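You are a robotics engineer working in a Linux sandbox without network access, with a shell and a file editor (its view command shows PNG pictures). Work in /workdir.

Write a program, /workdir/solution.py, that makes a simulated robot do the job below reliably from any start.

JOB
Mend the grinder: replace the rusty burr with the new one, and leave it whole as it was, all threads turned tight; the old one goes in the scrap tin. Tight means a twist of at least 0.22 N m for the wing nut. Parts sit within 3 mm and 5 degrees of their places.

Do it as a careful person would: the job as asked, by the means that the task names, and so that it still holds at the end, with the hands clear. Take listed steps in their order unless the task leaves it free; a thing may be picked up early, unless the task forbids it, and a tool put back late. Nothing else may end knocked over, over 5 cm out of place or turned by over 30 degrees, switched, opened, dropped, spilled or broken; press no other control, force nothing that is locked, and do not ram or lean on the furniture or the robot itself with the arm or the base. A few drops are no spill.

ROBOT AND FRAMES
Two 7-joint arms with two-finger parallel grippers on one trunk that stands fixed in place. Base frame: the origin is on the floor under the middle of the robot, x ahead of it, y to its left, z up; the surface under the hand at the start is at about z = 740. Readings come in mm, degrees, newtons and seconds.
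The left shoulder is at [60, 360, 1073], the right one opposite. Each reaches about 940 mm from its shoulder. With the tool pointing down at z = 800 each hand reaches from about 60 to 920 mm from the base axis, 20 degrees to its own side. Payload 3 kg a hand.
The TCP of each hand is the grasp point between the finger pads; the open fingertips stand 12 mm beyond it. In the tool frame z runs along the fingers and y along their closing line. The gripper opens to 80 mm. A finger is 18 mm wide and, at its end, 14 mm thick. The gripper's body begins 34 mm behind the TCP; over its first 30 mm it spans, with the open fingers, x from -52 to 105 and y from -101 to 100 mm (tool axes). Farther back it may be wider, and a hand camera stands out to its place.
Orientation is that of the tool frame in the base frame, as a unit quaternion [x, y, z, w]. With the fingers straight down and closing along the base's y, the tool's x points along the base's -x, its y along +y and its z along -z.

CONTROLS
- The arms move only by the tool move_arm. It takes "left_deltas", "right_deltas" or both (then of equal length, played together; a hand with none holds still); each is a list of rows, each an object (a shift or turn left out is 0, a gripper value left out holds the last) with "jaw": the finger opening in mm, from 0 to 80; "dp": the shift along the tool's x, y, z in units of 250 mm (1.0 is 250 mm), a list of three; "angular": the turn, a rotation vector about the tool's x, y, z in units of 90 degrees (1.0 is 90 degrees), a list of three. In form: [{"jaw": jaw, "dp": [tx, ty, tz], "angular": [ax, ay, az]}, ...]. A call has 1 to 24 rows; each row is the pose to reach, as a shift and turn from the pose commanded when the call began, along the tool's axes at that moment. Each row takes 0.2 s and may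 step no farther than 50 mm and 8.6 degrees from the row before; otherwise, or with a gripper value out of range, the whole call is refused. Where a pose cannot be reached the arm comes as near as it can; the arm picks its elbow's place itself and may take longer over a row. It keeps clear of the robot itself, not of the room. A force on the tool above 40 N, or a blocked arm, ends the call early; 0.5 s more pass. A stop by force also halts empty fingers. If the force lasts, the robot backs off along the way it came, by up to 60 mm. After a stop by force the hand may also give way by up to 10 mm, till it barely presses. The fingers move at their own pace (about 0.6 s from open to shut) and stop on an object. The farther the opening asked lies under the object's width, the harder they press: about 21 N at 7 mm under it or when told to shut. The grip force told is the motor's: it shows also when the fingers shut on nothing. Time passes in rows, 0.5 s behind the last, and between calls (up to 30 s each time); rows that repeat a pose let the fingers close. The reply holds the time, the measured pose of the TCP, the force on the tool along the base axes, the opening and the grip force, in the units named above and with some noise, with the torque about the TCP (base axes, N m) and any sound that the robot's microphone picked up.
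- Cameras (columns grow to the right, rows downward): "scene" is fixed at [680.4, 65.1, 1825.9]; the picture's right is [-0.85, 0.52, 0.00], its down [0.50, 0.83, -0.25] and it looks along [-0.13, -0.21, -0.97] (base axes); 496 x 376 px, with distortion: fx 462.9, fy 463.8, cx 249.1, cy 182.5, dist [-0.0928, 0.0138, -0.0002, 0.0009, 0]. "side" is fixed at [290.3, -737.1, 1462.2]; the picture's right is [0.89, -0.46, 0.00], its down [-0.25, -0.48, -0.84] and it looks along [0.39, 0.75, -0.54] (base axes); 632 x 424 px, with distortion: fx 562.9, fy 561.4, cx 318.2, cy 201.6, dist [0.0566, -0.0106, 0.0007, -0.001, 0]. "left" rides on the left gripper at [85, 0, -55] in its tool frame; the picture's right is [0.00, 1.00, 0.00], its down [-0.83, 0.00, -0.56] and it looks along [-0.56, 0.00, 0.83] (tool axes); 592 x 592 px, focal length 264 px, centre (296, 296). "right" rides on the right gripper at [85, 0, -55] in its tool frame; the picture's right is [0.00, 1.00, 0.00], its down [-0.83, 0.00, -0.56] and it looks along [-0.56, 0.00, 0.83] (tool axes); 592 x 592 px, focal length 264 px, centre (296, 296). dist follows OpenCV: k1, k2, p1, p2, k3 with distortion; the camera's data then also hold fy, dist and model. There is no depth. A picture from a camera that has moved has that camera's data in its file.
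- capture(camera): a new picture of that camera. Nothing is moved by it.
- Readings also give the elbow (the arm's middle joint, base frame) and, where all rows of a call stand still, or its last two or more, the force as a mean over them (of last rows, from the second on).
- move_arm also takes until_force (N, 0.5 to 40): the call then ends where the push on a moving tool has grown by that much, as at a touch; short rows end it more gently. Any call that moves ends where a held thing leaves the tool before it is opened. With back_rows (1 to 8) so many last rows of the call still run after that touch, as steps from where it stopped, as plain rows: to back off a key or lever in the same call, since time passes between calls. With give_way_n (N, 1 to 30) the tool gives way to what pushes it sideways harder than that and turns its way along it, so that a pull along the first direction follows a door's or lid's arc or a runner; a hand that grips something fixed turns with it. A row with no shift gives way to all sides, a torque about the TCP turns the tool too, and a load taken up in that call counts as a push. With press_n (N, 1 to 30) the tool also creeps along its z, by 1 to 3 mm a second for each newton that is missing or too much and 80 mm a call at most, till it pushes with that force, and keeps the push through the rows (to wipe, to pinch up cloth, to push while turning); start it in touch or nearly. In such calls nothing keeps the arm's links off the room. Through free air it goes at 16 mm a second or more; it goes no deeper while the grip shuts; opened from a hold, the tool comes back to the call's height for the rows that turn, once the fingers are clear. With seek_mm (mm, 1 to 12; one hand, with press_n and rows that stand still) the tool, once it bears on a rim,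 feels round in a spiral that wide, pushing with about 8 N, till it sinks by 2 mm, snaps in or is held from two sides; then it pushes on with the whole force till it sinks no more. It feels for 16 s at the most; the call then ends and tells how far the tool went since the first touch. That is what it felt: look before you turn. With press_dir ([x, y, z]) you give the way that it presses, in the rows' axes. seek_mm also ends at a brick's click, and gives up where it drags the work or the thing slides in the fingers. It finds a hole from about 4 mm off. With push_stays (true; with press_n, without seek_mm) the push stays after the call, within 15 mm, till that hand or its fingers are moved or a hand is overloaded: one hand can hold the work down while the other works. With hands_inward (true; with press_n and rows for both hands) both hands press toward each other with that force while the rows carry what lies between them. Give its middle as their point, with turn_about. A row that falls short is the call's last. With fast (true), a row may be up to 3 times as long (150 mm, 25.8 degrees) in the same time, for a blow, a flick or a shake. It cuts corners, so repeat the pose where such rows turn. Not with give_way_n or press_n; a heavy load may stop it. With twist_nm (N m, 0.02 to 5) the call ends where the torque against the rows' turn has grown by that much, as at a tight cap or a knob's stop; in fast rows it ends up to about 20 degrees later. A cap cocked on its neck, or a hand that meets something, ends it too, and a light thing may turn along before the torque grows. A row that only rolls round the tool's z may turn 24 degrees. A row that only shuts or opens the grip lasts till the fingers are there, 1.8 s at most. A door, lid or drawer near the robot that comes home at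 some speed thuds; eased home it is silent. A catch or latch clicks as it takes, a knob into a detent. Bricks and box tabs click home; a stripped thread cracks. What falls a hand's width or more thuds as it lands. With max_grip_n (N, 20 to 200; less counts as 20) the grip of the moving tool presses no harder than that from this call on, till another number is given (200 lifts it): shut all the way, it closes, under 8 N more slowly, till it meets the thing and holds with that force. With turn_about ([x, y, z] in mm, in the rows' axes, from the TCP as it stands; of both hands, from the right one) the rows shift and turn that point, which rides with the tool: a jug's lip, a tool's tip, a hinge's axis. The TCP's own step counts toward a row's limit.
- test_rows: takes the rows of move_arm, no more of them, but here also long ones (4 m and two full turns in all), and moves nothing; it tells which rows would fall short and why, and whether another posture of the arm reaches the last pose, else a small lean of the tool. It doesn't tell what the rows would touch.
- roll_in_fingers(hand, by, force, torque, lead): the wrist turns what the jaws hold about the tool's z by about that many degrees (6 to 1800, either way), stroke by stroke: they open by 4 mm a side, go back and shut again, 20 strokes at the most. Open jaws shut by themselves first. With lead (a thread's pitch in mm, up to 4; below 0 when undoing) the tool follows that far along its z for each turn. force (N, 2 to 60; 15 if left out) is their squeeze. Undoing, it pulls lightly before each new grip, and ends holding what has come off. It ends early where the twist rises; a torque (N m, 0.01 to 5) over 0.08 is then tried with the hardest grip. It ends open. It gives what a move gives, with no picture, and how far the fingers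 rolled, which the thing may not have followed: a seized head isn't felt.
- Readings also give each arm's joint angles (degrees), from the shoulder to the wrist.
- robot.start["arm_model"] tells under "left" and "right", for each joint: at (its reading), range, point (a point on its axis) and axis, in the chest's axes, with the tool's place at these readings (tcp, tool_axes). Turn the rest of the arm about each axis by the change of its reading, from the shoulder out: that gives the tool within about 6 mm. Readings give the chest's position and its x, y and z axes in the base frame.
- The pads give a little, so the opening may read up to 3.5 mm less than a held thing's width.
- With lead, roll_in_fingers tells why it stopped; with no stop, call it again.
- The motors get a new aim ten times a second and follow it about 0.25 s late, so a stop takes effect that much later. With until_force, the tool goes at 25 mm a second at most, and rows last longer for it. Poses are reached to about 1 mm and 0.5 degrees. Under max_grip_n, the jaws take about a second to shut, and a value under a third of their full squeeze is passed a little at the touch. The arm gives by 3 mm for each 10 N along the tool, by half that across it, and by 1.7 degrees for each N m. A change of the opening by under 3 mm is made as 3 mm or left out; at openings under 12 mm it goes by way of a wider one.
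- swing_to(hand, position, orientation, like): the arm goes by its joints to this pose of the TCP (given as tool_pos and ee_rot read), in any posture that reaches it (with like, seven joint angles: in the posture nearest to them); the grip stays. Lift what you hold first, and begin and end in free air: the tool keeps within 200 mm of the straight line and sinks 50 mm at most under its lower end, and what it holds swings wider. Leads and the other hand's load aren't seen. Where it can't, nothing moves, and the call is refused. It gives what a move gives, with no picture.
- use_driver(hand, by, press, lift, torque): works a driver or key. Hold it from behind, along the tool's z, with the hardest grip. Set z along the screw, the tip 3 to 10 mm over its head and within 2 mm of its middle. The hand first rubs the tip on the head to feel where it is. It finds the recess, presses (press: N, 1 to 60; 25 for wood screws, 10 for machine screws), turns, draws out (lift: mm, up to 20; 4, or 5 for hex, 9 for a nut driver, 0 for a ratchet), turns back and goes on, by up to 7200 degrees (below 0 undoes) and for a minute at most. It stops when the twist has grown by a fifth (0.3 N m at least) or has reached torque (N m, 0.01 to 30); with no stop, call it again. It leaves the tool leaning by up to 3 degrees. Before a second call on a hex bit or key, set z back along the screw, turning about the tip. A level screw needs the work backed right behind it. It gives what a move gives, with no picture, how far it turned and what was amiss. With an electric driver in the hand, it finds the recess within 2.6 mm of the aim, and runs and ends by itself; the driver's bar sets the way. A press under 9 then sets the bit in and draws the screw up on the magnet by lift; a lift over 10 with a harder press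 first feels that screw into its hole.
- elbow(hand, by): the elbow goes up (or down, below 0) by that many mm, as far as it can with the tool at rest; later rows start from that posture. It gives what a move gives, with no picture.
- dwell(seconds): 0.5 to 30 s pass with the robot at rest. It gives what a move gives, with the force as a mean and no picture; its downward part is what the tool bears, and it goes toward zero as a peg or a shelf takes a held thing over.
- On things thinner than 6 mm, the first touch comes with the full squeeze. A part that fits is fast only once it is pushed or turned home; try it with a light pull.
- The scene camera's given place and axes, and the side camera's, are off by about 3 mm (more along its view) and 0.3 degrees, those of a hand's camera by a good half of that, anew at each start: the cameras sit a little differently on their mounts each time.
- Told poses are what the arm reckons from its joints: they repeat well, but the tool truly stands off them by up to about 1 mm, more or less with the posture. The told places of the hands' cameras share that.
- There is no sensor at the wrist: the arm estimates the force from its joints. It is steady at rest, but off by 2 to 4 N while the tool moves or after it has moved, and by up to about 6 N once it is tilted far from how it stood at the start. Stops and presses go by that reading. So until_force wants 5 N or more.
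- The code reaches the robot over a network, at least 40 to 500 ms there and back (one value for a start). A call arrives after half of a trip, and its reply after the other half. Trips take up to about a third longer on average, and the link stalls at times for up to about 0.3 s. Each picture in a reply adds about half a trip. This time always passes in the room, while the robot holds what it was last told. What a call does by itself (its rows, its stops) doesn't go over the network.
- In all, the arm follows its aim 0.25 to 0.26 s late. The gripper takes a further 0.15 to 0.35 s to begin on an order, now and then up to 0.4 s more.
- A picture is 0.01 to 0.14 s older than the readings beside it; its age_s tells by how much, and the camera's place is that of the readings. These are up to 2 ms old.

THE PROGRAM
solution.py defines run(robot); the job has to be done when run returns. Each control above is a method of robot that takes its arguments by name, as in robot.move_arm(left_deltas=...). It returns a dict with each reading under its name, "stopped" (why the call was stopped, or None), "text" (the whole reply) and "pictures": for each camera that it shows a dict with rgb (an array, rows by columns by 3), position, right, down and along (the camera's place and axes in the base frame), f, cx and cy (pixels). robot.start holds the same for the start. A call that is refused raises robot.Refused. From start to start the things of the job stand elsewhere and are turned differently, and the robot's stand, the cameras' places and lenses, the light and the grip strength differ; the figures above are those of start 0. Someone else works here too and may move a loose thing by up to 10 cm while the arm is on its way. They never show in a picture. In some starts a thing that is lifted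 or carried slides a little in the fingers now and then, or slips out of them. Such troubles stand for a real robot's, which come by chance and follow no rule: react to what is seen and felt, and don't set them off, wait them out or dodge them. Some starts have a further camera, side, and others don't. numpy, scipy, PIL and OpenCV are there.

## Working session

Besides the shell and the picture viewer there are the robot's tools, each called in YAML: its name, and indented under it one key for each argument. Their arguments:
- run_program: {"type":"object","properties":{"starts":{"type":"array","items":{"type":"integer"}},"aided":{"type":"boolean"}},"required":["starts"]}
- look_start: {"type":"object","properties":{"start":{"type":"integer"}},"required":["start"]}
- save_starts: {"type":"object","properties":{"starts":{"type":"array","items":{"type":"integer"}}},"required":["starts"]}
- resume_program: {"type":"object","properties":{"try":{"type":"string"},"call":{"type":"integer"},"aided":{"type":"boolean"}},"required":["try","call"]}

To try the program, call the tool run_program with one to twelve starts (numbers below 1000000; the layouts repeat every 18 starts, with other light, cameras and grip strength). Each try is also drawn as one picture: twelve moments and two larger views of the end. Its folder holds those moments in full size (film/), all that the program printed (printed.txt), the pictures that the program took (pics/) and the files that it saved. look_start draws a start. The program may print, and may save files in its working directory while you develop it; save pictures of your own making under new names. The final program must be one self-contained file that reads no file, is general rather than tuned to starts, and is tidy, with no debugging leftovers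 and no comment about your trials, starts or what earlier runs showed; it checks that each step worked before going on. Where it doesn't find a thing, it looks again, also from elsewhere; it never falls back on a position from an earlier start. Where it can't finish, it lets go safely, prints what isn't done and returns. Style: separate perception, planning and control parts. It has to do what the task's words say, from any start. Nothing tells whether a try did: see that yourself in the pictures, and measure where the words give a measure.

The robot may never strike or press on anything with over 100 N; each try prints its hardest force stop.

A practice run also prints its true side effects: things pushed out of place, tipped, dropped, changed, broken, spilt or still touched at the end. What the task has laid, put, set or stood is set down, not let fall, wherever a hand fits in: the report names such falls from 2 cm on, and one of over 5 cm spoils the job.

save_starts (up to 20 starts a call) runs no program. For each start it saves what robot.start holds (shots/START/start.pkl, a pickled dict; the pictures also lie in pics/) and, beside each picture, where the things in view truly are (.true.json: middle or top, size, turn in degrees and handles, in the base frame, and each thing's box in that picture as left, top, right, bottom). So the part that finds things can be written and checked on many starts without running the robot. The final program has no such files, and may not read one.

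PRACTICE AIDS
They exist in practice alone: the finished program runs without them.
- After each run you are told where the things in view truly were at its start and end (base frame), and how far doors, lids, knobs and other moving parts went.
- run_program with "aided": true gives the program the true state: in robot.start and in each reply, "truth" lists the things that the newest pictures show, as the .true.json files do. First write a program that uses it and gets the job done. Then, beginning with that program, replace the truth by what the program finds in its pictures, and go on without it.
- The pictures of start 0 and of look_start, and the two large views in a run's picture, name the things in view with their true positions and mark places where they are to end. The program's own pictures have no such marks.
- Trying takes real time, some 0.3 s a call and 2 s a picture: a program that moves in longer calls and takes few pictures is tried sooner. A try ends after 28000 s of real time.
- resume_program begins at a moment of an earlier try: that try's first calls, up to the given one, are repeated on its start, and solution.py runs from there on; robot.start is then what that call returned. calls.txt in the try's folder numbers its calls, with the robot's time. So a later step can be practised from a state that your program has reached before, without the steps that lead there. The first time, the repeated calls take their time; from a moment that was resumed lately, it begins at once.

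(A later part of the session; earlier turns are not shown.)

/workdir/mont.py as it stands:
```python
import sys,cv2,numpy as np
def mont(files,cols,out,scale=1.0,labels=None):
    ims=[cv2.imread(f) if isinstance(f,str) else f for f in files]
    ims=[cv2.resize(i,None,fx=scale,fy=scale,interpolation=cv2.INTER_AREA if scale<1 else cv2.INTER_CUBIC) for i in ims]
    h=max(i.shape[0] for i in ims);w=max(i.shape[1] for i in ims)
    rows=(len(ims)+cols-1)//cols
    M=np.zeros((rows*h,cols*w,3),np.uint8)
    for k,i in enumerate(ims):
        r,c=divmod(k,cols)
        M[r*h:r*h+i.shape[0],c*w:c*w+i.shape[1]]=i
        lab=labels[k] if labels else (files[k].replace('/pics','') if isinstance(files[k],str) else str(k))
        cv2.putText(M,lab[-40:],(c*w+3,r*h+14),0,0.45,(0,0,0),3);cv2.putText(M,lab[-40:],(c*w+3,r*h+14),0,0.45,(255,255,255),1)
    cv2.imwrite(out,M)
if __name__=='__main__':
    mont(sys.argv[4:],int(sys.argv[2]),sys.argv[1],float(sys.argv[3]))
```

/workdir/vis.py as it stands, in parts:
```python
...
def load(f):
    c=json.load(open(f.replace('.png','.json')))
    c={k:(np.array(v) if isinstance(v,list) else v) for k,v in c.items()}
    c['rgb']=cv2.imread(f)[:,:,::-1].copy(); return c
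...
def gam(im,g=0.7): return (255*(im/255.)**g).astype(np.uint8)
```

View /workdir/start0/pics/000_side.png

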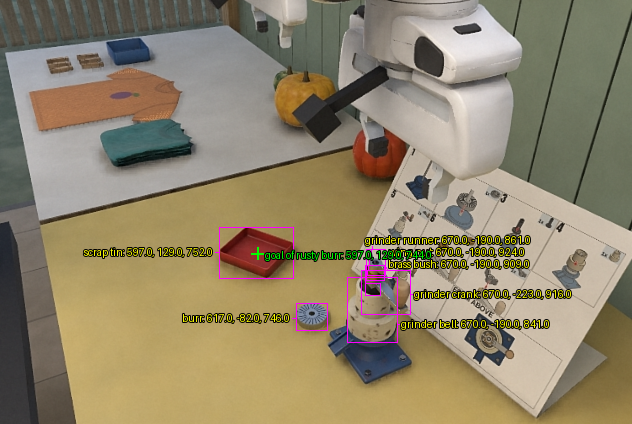

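```bash
cd /workdir; cat > dm.py <<'E'
import sys,glob,pickle,cv2,numpy as np
from mont import mont
from vis import gam
def ld(f):
    d=pickle.load(open(f,'rb')); d['pic']['rgb']=cv2.imdecode(d['pic']['png'],1); return d
if __name__=='__main__':
    s=sys.argv[1]; a,b=int(sys.argv[2]),int(sys.argv[3]); sc=float(sys.argv[4]); cols=int(sys.argv[5])
    fs=[f for f in sorted(glob.glob(f'data/{s}/d*.pkl')) if a<=int(f.split('/')[-1][1:].split('_')[0])<=b]
    ims=[ld(f)['pic']['rgb'][::-1,::-1,::-1].copy() for f in fs]
    if len(sys.argv)>6:
        y0,y1,x0,x1=map(int,sys.argv[6:10]); ims=[i[y0:y1,x0:x1].copy() for i in ims]
    mont(ims,cols,'v/a.png',sc,[f.split('/')[-1] for f in fs])
E
python3 dm.py 1 1 12 0.75 4
```

```text
(no output)
```

View /workdir/v/a.png

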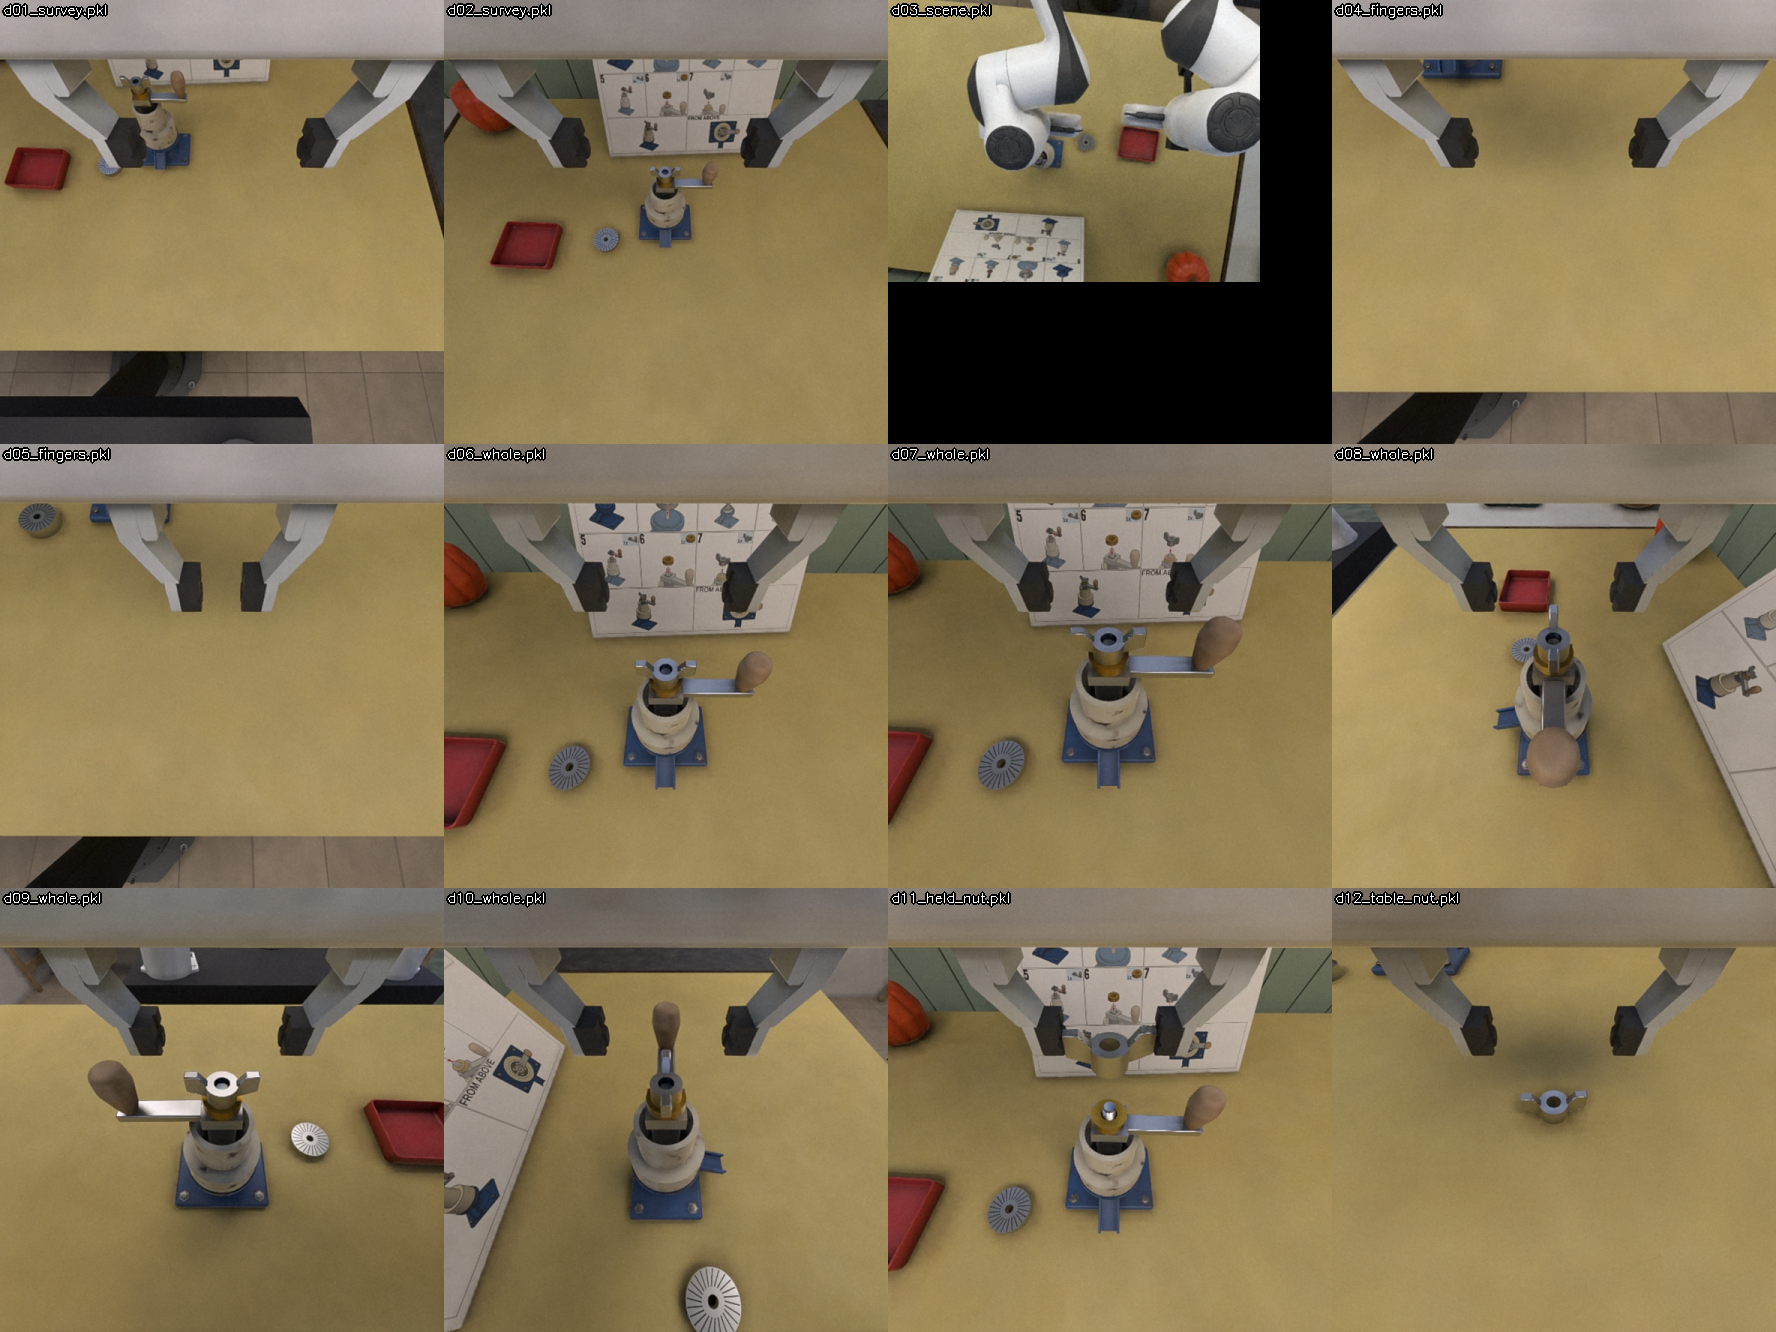

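```bash
cd /workdir; python3 dm.py 0 13 32 1.0 5 60 420 116 476; cp v/a.png v/b.png; python3 dm.py 0 33 47 1.0 5 60 420 116 476
```

```text
(no output)
```

View /workdir/v/b.png

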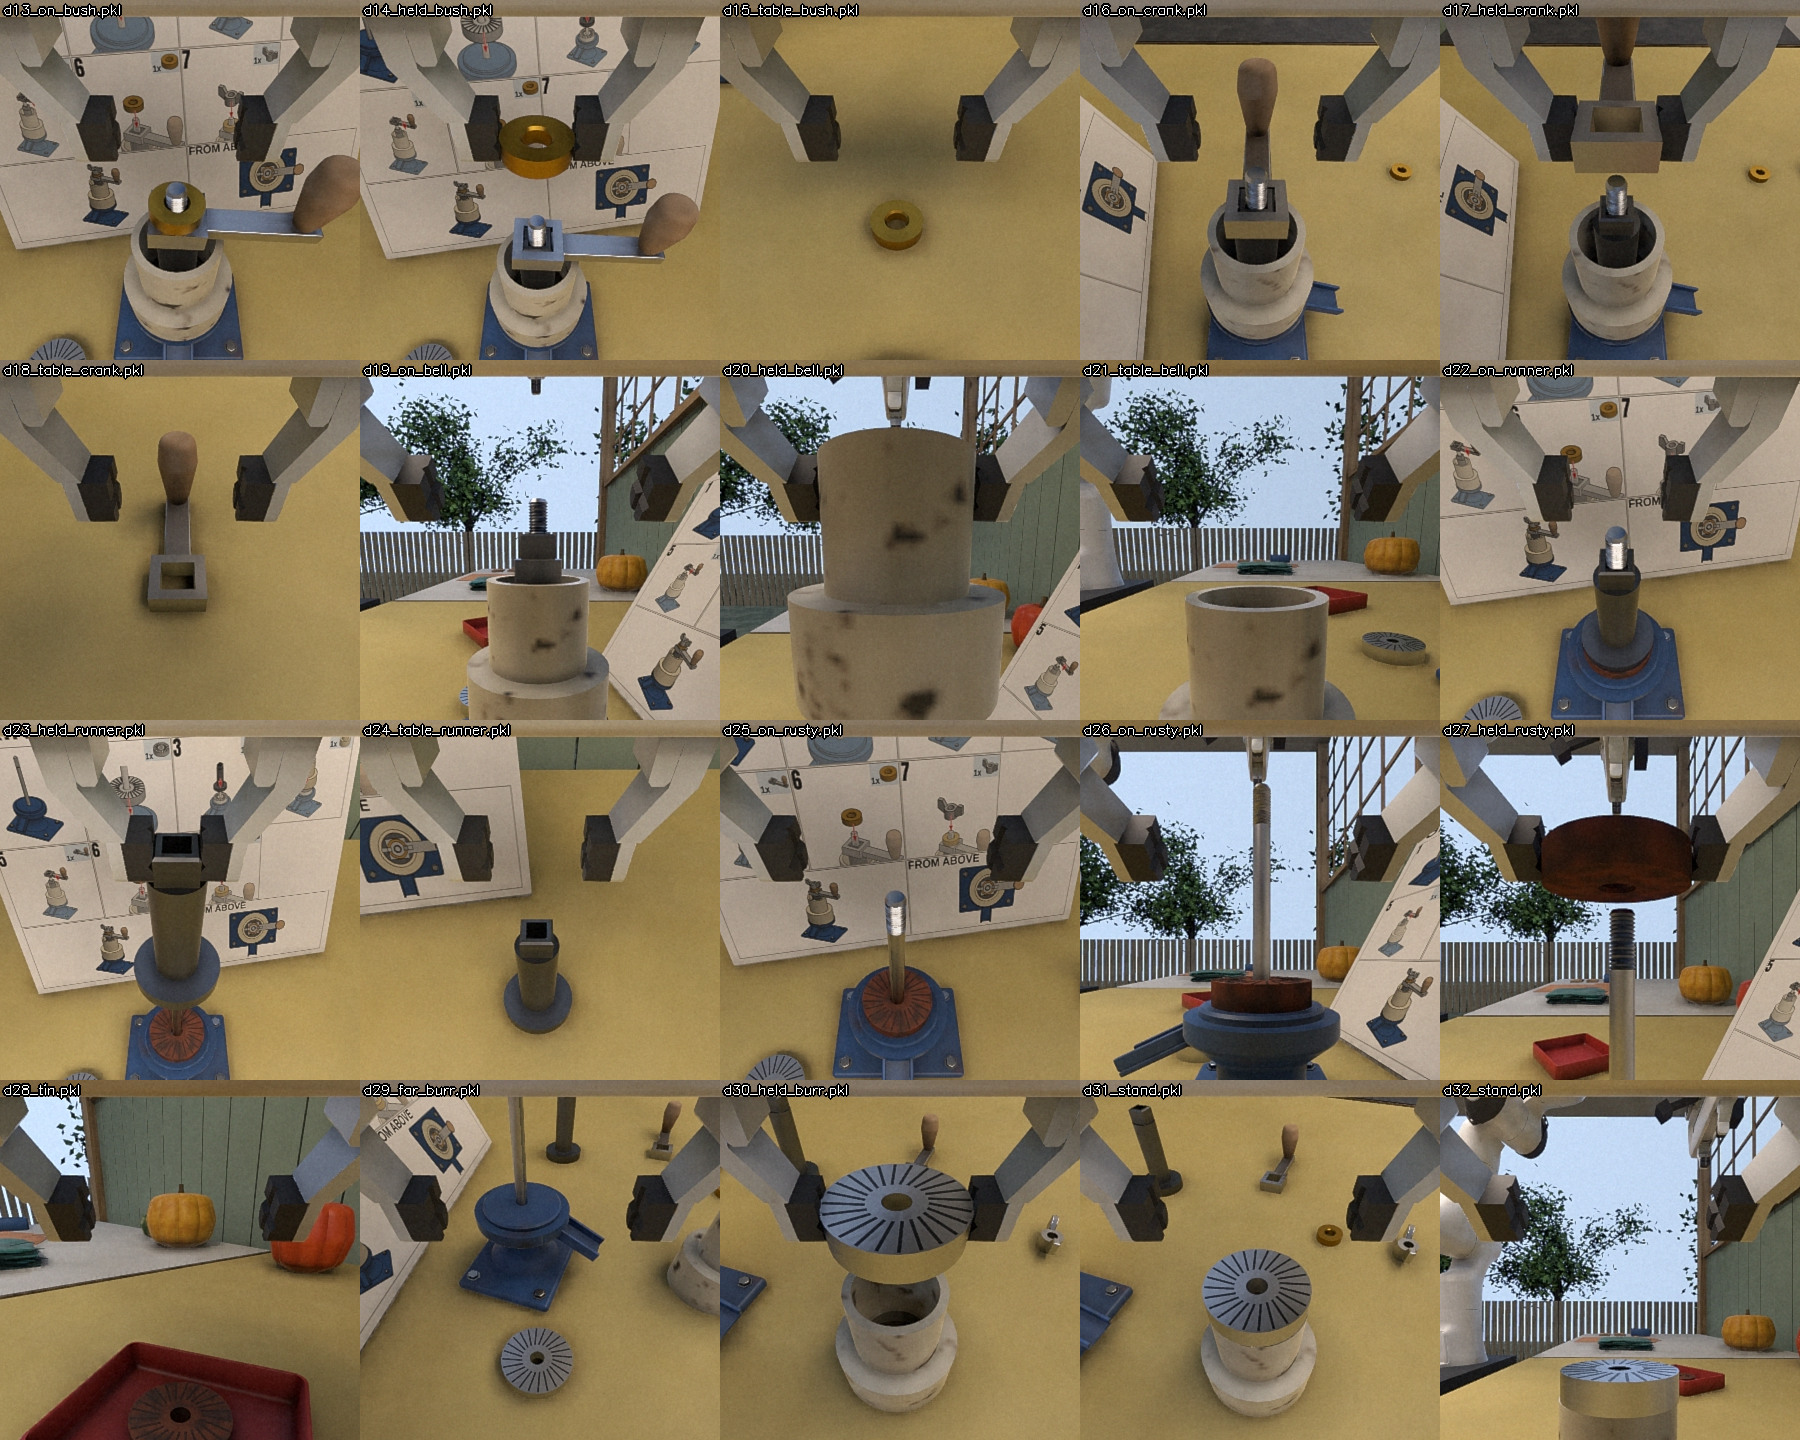

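View /workdir/v/a.png

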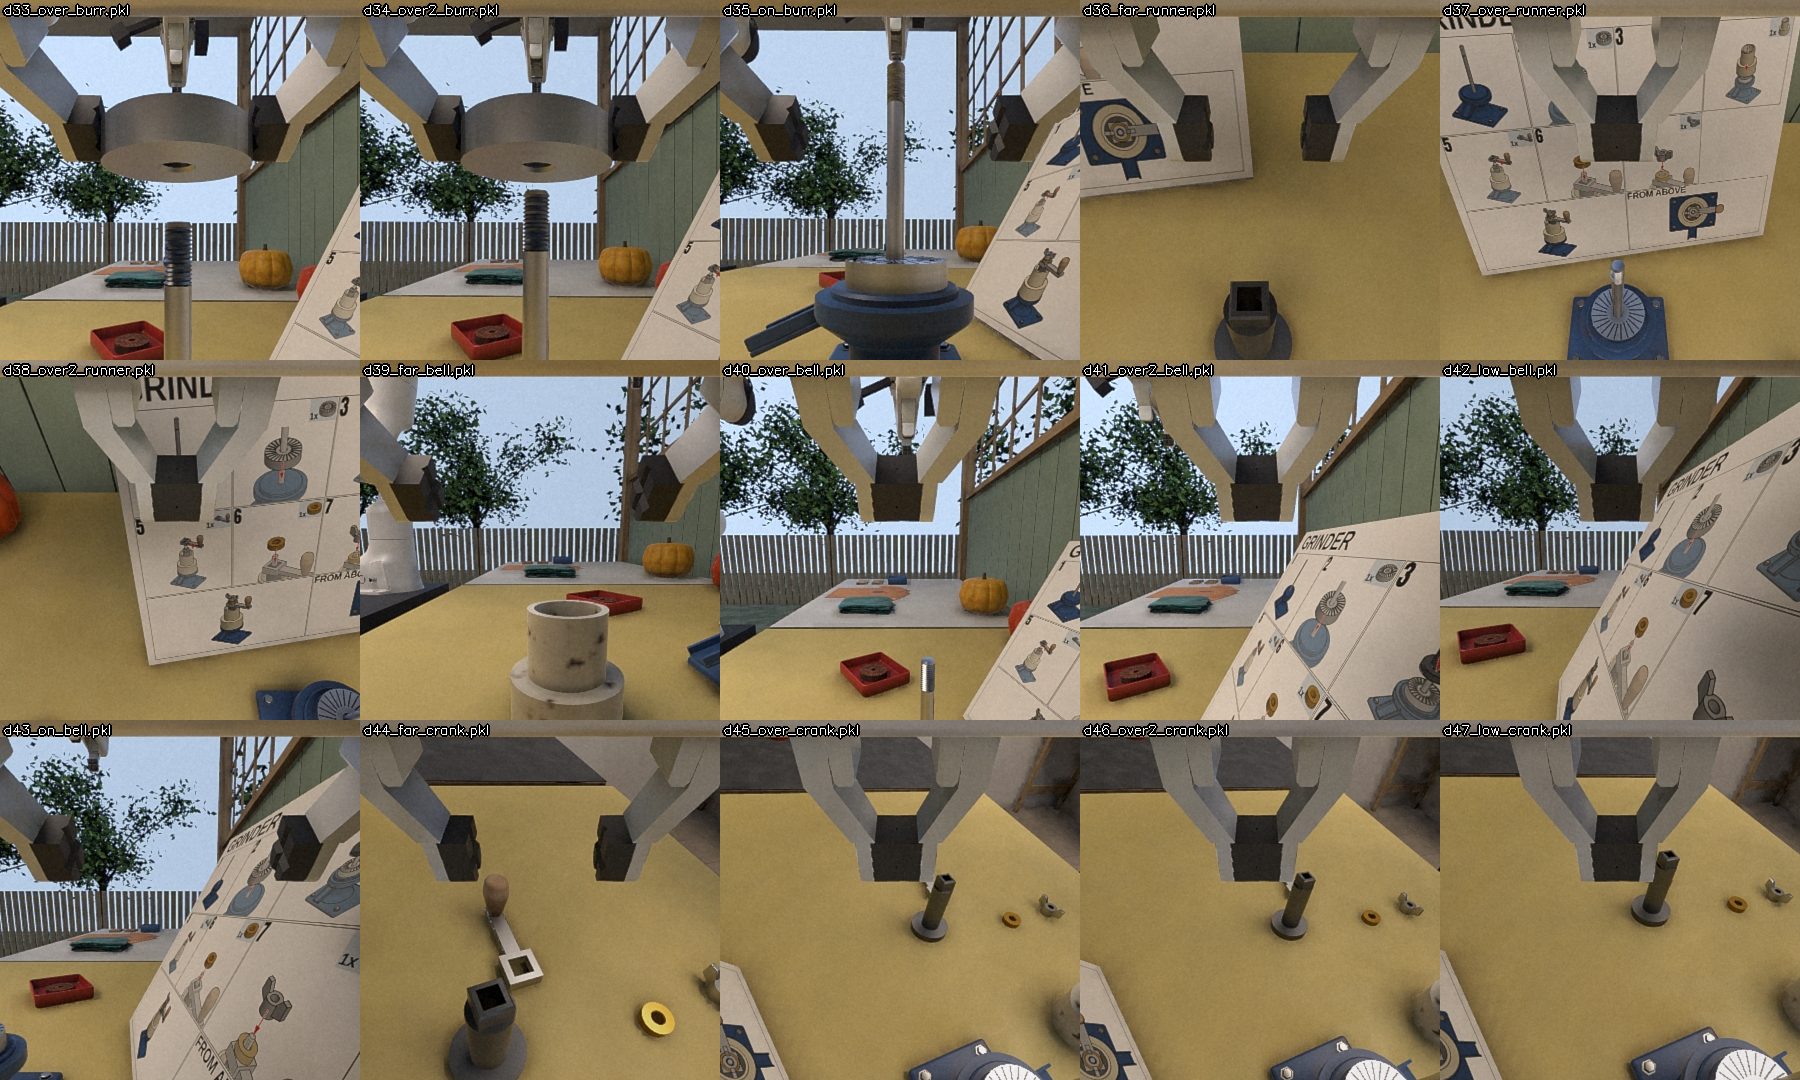

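```bash
cd /workdir; python3 - <<'E'
from dm import *
ims=[]
for s,t,box in [(1,'d05_fingers',(70,240,200,400)),(2,'d05_fingers',(70,240,200,400)),(0,'d05_fingers',(70,240,200,400)),(1,'d04_fingers',(70,240,0,200)),(1,'d11_held_nut',(140,310,200,400)),(1,'d12_table_nut',(200,370,200,400))]:
    d=ld(f'data/{s}/{t}.pkl'); im=d['pic']['rgb'][::-1,::-1,::-1][box[0]:box[1],box[2]:box[3]].copy(); ims.append(gam(im,0.6)); print(d['gap'])
mont(ims,3,'v/a.png',3.2)
E
```

```text
19.8
20.2
20.0
79.9
45.2
60.1
```

View /workdir/v/a.png

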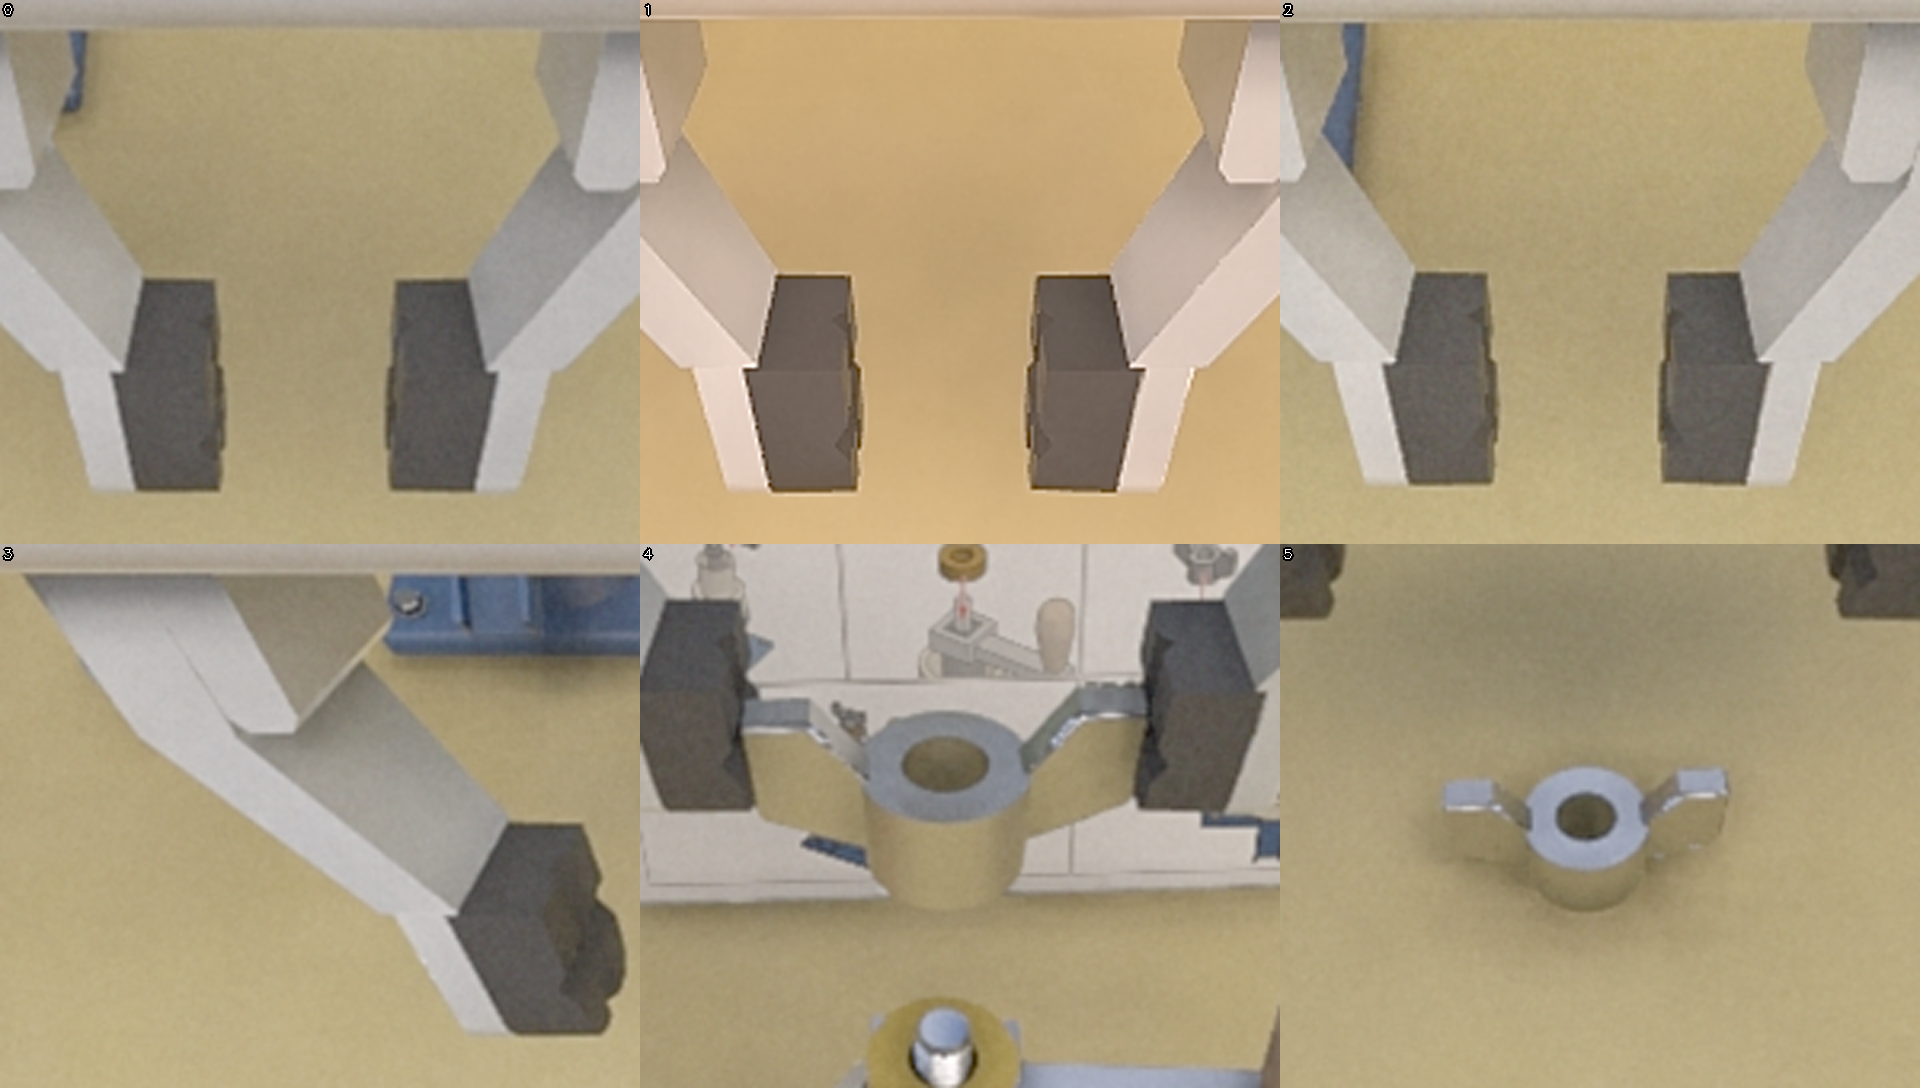

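```bash
mkdir -p /workdir/src; cd /workdir; cat > src/a_head.py <<'E'
"""Mend the grinder: strip it, put the rusty burr in the scrap tin, fit the new one and rebuild it.

Lengths are in mm and angles in degrees. A pose is a 4 x 4 matrix in the robot's base frame.
The file has five parts: geometry, perception, planning, control and the job itself.
"""
import itertools
from functools import cached_property

import cv2
import numpy as np
from scipy.spatial import ConvexHull
from scipy.spatial.transform import Rotation


class Failed(Exception):
    """A step cannot be done."""


class Retry(Exception):
    """A step went wrong in a way that another attempt can put right."""


E
cat > src/b_geometry.py <<'E'
# ======================================================================================
# Geometry: poses, solids and the shapes of the things
# ======================================================================================

def shift(x=0.0, y=0.0, z=0.0):
    pose = np.eye(4)
    pose[:3, 3] = x, y, z
    return pose


def turn(x=0.0, y=0.0, z=0.0):
    """The pose for a rotation vector."""
    pose = np.eye(4)
    pose[:3, :3] = Rotation.from_rotvec([x, y, z], degrees=True).as_matrix()
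    return pose


def inverse(pose):
    return np.linalg.inv(pose)


def carry(pose, points):
    return np.asarray(points, float) @ pose[:3, :3].T + pose[:3, 3]


def placed(pose, position):
    """The same orientation at another position."""
    pose = pose.copy()
    pose[:3, 3] = position
    return pose


def rotation_vector(pose):
    return Rotation.from_matrix(pose[:3, :3]).as_rotvec(degrees=True)


def yaw_of(pose):
    return np.degrees(np.arctan2(pose[1, 0], pose[0, 0]))


def tilt_of(pose):
    return np.degrees(np.arccos(np.clip(pose[2, 2], -1, 1)))


def wrap(angle, period=360.0):
    return (angle + period / 2) % period - period / 2


def unit(vectors):
    return vectors / (np.linalg.norm(vectors, axis=-1, keepdims=True) + 1e-12)


def along_line(a, b, spacing):
    """Evenly spaced points between a and b, the ends left out."""
    count = max(1, int(round(np.linalg.norm(np.subtract(b, a)) / spacing)))
    return a + np.outer((np.arange(count) + 0.5) / count, np.subtract(b, a))


class Round:
    """A solid of revolution about z; its profile lists (radius, height) from the foot up."""

    def __init__(self, *profile, at=(0, 0), smooth=False):
        self.radii, self.heights = np.array(profile, float).T
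        self.centre = np.array([*at, 0.0])
        self.smooth = smooth

    def holds(self, points, margin):
        x, y, z = np.moveaxis(points - self.centre, -1, 0)
        radius = np.interp(z, self.heights, self.radii) + margin
        return (z > self.heights[0] - margin) & (z < self.heights[-1] + margin) & (np.hypot(x, y) < radius)

    def circle(self, radius, height, spacing):
        angles = np.linspace(0, 2 * np.pi, max(12, int(2 * np.pi * radius / spacing)), endpoint=False)
        cos, sin = np.cos(angles), np.sin(angles)
        return self.centre + np.c_[radius * cos, radius * sin, height + 0 * cos], np.c_[-sin, cos, 0 * cos]

    def edges(self, eye, spacing):
        """The rims and the outline seen from the eye, as pairs of points and their directions."""
        profile = list(zip(self.radii, self.heights))
        found = [] if self.smooth else [self.circle(*rim, spacing) for rim in profile]
        x, y, z = eye - self.centre
        for (r0, z0), (r1, z1) in zip(profile, profile[1:]):
            cosine = (r0 + (r1 - r0) / (z1 - z0) * (z - z0)) / np.hypot(x, y) if z1 > z0 else 1
            if abs(cosine) < 1:
                for angle in np.arctan2(y, x) + np.arccos(cosine) * np.array([-1, 1]):
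                    a, b = ([r * np.cos(angle), r * np.sin(angle), h] for r, h in ((r0, z0), (r1, z1)))
                    points = self.centre + along_line(a, b, spacing)
                    found.append((points, np.tile(unit(np.subtract(b, a)), (len(points), 1))))
        return found

    def skin(self, spacing):
        profile = np.r_[[[0, self.heights[0]]], np.c_[self.radii, self.heights], [[0, self.heights[-1]]]]
        rims = np.vstack([profile[1:-1]] + [along_line(a, b, spacing) for a, b in zip(profile, profile[1:])])
        return np.vstack([self.circle(*rim, spacing)[0] for rim in rims])


class Convex:
    """The convex solid round some corners."""

    def __init__(self, corners):
        self.corners = np.array(corners, float)
        hull = ConvexHull(self.corners)
        self.planes = np.unique(hull.equations.round(6), axis=0)
        self.facets = self.corners[hull.simplices]
        self.creases = [self.corners[np.intersect1d(hull.simplices[a], hull.simplices[b])]
                        for a, others in enumerate(hull.neighbors) for b in others
                        if a < b and hull.equations[a, :3] @ hull.equations[b, :3] < 0.999]

    def holds(self, points, margin):
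        return (points @ self.planes[:, :3].T + self.planes[:, 3] < margin).all(-1)

    def edges(self, eye, spacing):
        lines = [(along_line(a, b, spacing), unit(b - a)) for a, b in self.creases]
        return [(points, np.tile(direction, (len(points), 1))) for points, direction in lines]

    def skin(self, spacing):
        points = np.vstack([self.corners] + [along_line(a, end, spacing / 2) for a, b, c in self.facets
                                             for end in along_line(b, c, spacing / 2)])
        cells = np.unique((points // spacing).astype(int), axis=0, return_index=True)[1]
        return np.vstack([self.corners, points[cells]])


def block(xs, ys, zs):
    return Convex(list(itertools.product(xs, ys, zs)))


def square(side, zs):
    return block((-side / 2, side / 2), (-side / 2, side / 2), zs)


def slab(outline, thickness):
    """An outline in x and z, drawn out along y."""
    return Convex([(x, y, z) for x, z in outline for y in (-thickness / 2, thickness / 2)])


class Shape:
    """Solids with hollows cut out of them. The origin is the middle of the foot."""

    def __init__(self, solids, hollows=(), period=0, grain=6.0):
        self.solids, self.hollows = list(solids), list(hollows)
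        self.period = period            # the turn after which it looks the same; 0 if it is round
        self.grain = grain

    @cached_property
    def skin(self):
        return np.vstack([solid.skin(self.grain) for solid in self.solids])

    @cached_property
    def middle(self):
        return (self.skin.min(0) + self.skin.max(0)) / 2

    @cached_property
    def radius(self):
        return np.linalg.norm(self.skin - self.middle, axis=1).max()

    @cached_property
    def height(self):
        return self.skin[:, 2].max()

    def holds(self, points):
        inside = np.any([solid.holds(points, -0.15) for solid in self.solids], axis=0)
        for hollow in self.hollows:
            inside &= ~hollow.holds(points, 0.15)
        return inside

    def edges(self, eye, spacing):
        pieces = [piece for solid in self.solids + self.hollows for piece in solid.edges(eye, spacing)]
        return np.vstack([piece[0] for piece in pieces]), np.vstack([piece[1] for piece in pieces])

    def hides(self, points, eye):
        """Which of the points lie behind the shape as the eye sees them (all in the shape's frame)."""
        rays = unit(eye - points)
        offsets = self.middle - points
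        nearest = (offsets * rays).sum(1)
        chord = np.sqrt(np.maximum(self.radius ** 2 - (offsets ** 2).sum(1) + nearest ** 2, 0))
        first = np.maximum(nearest - chord, 0)
        last = np.minimum(nearest + chord, np.linalg.norm(eye - points, axis=1))
        crossing = last > first
        steps = first[crossing, None] + np.outer((last - first)[crossing], np.linspace(0, 1, 48) ** 1.4)
        hidden = np.zeros(len(points), bool)
        hidden[crossing] = self.holds(points[crossing, None] + steps[..., None] * rays[crossing, None]).any(1)
        return hidden


E
cat > src/c_shapes.py <<'E'
WING = [(8, 1), (23, 10), (23, 22), (16, 22), (8, 13)]
NUT = Shape([Round((10, 0), (10, 15)), slab(WING, 5.5), slab([(-x, z) for x, z in WING], 5.5)],
            [Round((5, 0), (5, 15))], period=180, grain=3)
BUSH = Shape([Round((14, 0), (14, 8))], [Round((6, 0), (6, 8))], grain=3)
CRANK = Shape([square(29, (0, 13)), block((14.5, 76), (-6.5, 6.5), (0, 7)),
               Round((7, 7), (9, 16), (12, 36), (11, 43), (7, 47.5), (1, 49), at=(68, 0), smooth=True)],
              [square(18.5, (0, 13))], period=360, grain=4)
BELL = Shape([Round((39, 0), (39, 40), (27, 42), (27, 82))], [Round((35, 0), (35, 36), (23, 38), (23, 82))])
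RUNNER = Shape([Round((26, 0), (26, 12), (12, 12), (12, 75)), square(17, (75, 88))],
               [square(11, (0, 88))], period=90, grain=4)
BURR = Shape([Round((27, 0), (27, 13))], [Round((6, 0), (6, 13))], grain=4)
BASE = Shape([block((-55, 55), (-50, 50), (0, 10)), Round((41, 50), (41, 60), (34, 60), (34, 64))], period=360)
SPINDLE = Shape([Round((5, 64), (5, 181), (4, 182))], grain=3)
TIN = Shape([block((-60, 60), (-50, 50), (0, 25))], [block((-56, 56), (-46, 46), (4, 25))], period=180)
E
cat > src/d_perception.py <<'E'
# ======================================================================================
# Perception: pictures, and fitting the shapes to the edges in them
# ======================================================================================

class View:
    """A picture with the pose of the camera that took it."""

    def __init__(self, image, camera, focal, centre, screens=()):
        self.image, self.camera, self.focal, self.centre = image, camera, focal, centre
        self.screens = list(screens)    # (shape, pose) of what stands in the way, such as the hand
        self.eye = camera[:3, 3]

    def project(self, points):
        local = carry(inverse(self.camera), points)
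        return self.centre + self.focal * local[..., :2] / np.maximum(local[..., 2:], 1.0)

    def at_height(self, pixels, height):
        """Where the rays through the pixels meet a level plane."""
        rays = np.c_[(pixels - self.centre) / self.focal, np.ones(len(pixels))] @ self.camera[:3, :3].T
        return self.eye + rays * ((height - self.eye[2]) / np.minimum(rays[:, 2:], -1e-3))

    def shows(self, points, screens=()):
        """Which of the points are in the picture and not behind one of the screens."""
        pixels = self.project(points)
        shown = ((pixels > 4) & (pixels < np.array(self.image.shape[1::-1]) - 5)).all(1)
        for shape, pose in [*screens, *self.screens]:
            back = inverse(pose)
            shown[shown] = ~shape.hides(carry(back, points[shown]), carry(back, self.eye))
        return shown

    def outline(self, shape, pose, screens=(), pixels_apart=3.0):
        """The shape's edges that show, as points and directions in the shape's own frame."""
        eye = carry(inverse(pose), self.eye)
        spacing = pixels_apart * np.linalg.norm(eye - shape.middle) / self.focal
        points, directions = shape.edges(eye, max(spacing, shape.radius / 40))
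        shown = self.shows(carry(pose, points), [(shape, pose), *screens])
        return points[shown], directions[shown]

    def normals(self, points, directions):
        """The pixels of edge points and the directions across the edge there."""
        pixels = self.project(points)
        along = unit(self.project(points + 0.1 * directions) - pixels)
        return pixels, along[:, ::-1] * [1, -1]

    @cached_property
    def tones(self):
        lab = cv2.cvtColor(self.image.astype(np.float32) / 255, cv2.COLOR_RGB2Lab)
        return cv2.GaussianBlur(lab, (0, 0), 0.6)

    def steps(self, pixels, normals, reach):
        """Colour steps across each edge point within reach: their offsets and their weights (0 to 1)."""
        offsets = np.arange(-reach - 1.5, reach + 1.6, 0.5)
        across = pixels[:, None] + offsets[:, None] * normals[:, None]
        along = normals[:, None, ::-1] * [1, -1]
        profile = sum(cv2.remap(self.tones, (across + side * along).astype(np.float32), None, cv2.INTER_CUBIC,
                                borderMode=cv2.BORDER_REPLICATE) for side in (-1.5, 0, 1.5)) / 3
        slope = np.linalg.norm(profile[:, 2:] - profile[:, :-2], axis=2)
        before, here, after = slope[:, :-2], slope[:, 1:-1], slope[:, 2:]
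        peak = (here > before) & (here >= after)
        fine = 0.25 * (after - before) / np.where(peak, 2 * here - before - after, np.inf)
        return offsets[2:-2] + fine, peak * here ** 2 / (here ** 2 + 2.0 ** 2)

    @cached_property
    def edge_maps(self):
        """For eight directions, how much of an edge crosses each pixel (0 to 1, or a little below 0)."""
        tones = cv2.GaussianBlur(self.tones, (0, 0), 0.6)
        dx, dy = (cv2.Sobel(tones, cv2.CV_32F, *order, scale=1 / 8) for order in ((1, 0), (0, 1)))
        xx, xy, yy = (dx * dx).sum(2), (dx * dy).sum(2), (dy * dy).sum(2)
        angles = np.arange(8) * np.pi / 4
        return np.array([((xx - yy) * np.cos(a) + 2 * xy * np.sin(a)) / (xx + yy + 1.2 ** 2) for a in angles])


def moved(pose, change, pivot):
    """The pose after a shift and a turn (six numbers, base axes) about a point."""
    return shift(*(pivot + change[:3])) @ turn(*change[3:]) @ shift(*-pivot) @ pose


def refine(shapes, pose, views, slack, screens=(), reach=4.0, pivot=None):
    """Fit a rigid group of shapes to the edges near them.

    shapes: (shape, its pose in the group); slack: how far the group may be off, as six numbers
    (shift and turn in base axes) or as a 6 x 6 matrix whose columns are such changes.
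    Returns the pose and the share of the edges that the pictures bear out.
    """
    slack = np.diag(slack) if np.ndim(slack) == 1 else slack
    pivot = pose[:3, 3].copy() if pivot is None else pivot
    start, amounts, support = pose, np.zeros(6), 0.0
    for sweep, width in enumerate(np.geomspace(reach, 1.2, 3)):
        group = [(shape, pose @ local) for shape, local in shapes]
        found = []
        for view, (index, (shape, local)) in itertools.product(views, enumerate(shapes)):
            others = [*group[:index], *group[index + 1:], *screens]
            points, directions = view.outline(shape, pose @ local, others)
            if len(points):
                pixels, normals = view.normals(carry(pose @ local, points), directions @ (pose @ local)[:3, :3].T)
                found.append((view, carry(local, points), pixels, normals, *view.steps(pixels, normals, 2 * width)))
        if sum(len(entry[1]) for entry in found) < 12:
            return start, 0.0
        for spread in np.geomspace(width, width / 2, 4):
            nudged = [moved(start, slack @ (amounts + 1e-3 * axis), pivot) for axis in np.eye(6)]
            normal, gradient, hits = np.eye(6), -amounts, []
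            for view, points, pixels, normals, offsets, weights in found:
                now, *then = (((view.project(carry(p, points)) - pixels) * normals).sum(1) for p in [pose, *nudged])
                jacobian = (np.transpose(then) - now[:, None]) / 1e-3
                misses = offsets - now[:, None]
                likely = weights * np.exp(-0.5 * (misses / spread) ** 2)
                trust = likely / (likely.sum(1, keepdims=True) + 0.3) / (2.0 * spread) ** 2
                normal = normal + jacobian.T @ (jacobian * trust.sum(1, keepdims=True))
                gradient = gradient + jacobian.T @ (trust * misses).sum(1)
                hits.append(likely.max(1))
            amounts = amounts + np.linalg.solve(normal, gradient)
            pose = moved(start, slack @ amounts, pivot)
            support = np.concatenate(hits).mean()
    return pose, support


E
cat > tl.py <<'E'
import sys,glob,pickle,cv2,numpy as np
np.set_printoptions(suppress=True,precision=2,linewidth=200)
from mont import mont
from vis import gam
for f in sorted(glob.glob('/workdir/src/[a-h]_*.py')): exec(compile(open(f).read(),f,'exec'))
def ld(f):
    d=pickle.load(open(f,'rb')); d['pic']['rgb']=cv2.imdecode(d['pic']['png'],1); return d
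def dat(s,n): return ld(glob.glob(f'/workdir/data/{s}/d{n:02d}_*.pkl')[0])
def toolpose(d):
    T=np.eye(4); T[:3,:3]=Rotation.from_quat(d['q']).as_matrix(); T[:3,3]=d['p']; return T
def campose(p):
    T=np.eye(4); T[:3,:3]=Rotation.from_matrix(np.c_[p['right'],p['down'],p['along']]).as_matrix(); T[:3,3]=p['position']; return T
def tru(d,name):
    for t in d['truth'] or []:
        if (t['name']==name or name!='burr' and name in t['name']) and 'centre' in t: return t
def overlay(view,items,scale=4,box=None,pad=14,g=0.65,screens=(),col=(0,0,255)):
    allp=[]
    for i,(sh,po) in enumerate(items):
        p,_=view.outline(sh,po,[x for j,x in enumerate(items) if j!=i]+list(screens),pixels_apart=2.5)
        allp.append(view.project(carry(po,p)))
    P=np.vstack(allp); H,W=view.image.shape[:2]
    if len(P)==0: P=np.array([[W/2,H/2]])
    if box is None:
        lo=np.maximum(P.min(0)-pad,0).astype(int); hi=np.minimum(P.max(0)+pad,[W,H]).astype(int)
    else: lo,hi=np.array(box[:2]),np.array(box[2:])
    if scale>30: scale=scale/max(hi-lo)
    im=cv2.resize(gam(view.image[lo[1]:hi[1],lo[0]:hi[0],::-1],g),None,fx=scale,fy=scale,interpolation=cv2.INTER_CUBIC)
    for x,y in (P-lo+0.5)*scale-0.5: cv2.circle(im,(int(round(x*8)),int(round(y*8))),8,col,-1,cv2.LINE_AA,3)
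    return im[::-1,::-1].copy()
E
cat > t.py <<'E'
from tl import *
import time
for s,G in [(0,(670,-190)),(1,None),(2,None)]:
    d=dat(s,7); G=tru(d,'nut')['centre']; print(G)
    for n in (4,7,8): 
        d=dat(s,n); M=inverse(toolpose(d))@campose(d['pic']); print(M[:3,3],rotation_vector(M),d['pic']['f'])
d=dat(1,7);G=tru(d,'nut')['centre']
G=shift(G[0],G[1],740)@turn(z=-90)
items=[(BASE,np.eye(4)),(SPINDLE,np.eye(4)),(RUNNER,shift(z=77)),(BELL,shift(z=60)),(CRANK,shift(z=152)),(BUSH,shift(z=165)),(NUT,shift(z=173))]
ims=[]
for n in (7,8,9,10):
    d=dat(1,n);p=d['pic']; v=View(p['rgb'],campose(p),p['f'],np.array([p['cx'],p['cy']])-0.5)
    t=time.time();P,s=refine(items,G,[v],[3,3,3,.3,.3,1],pivot=G[:3,3]+[0,0,180]);print(time.time()-t,carry(P,[0,0,180]),s)
    ims.append(overlay(v,[(a,P@b) for a,b in items],800))
mont(ims,2,'v/a.png')
E
python3 t.py
```

```text
[670.0, -190.0, 924.0]
[ 85.1   -0.35 -54.89] [-26.9  -26.82  87.16] 263.6
[ 84.81  -0.71 -54.63] [-26.85 -26.8   87.12] 263.6
[ 85.5   0.  -55.2] [-26.85 -26.91  87.13] 263.6
[720.0, -190.0, 924.0]
[ 85.75   0.   -55.05] [-26.8  -26.86  87.1 ] 263.6
[ 86.01  -0.59 -54.93] [-26.88 -26.69  87.17] 263.6
[ 85.26   1.1  -54.96] [-26.81 -26.86  87.21] 263.6
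[670.0, -140.0, 924.0]
[ 84.99  -0.11 -55.01] [-26.89 -26.89  86.99] 263.6
[ 85.01  -0.95 -54.16] [-26.94 -26.83  87.  ] 263.6
[ 85.58   0.32 -55.18] [-26.76 -26.88  87.15] 263.6
0.3536050319671631 [ 718.16 -189.84  918.68] 0.420506506978236
0.18999218940734863 [ 718.71 -190.74  918.79] 0.5138192563747092
0.18738722801208496 [ 719.31 -190.14  918.64] 0.4383064781572694
0.18075251579284668 [ 719.1  -189.16  918.77] 0.4650690195724544
```

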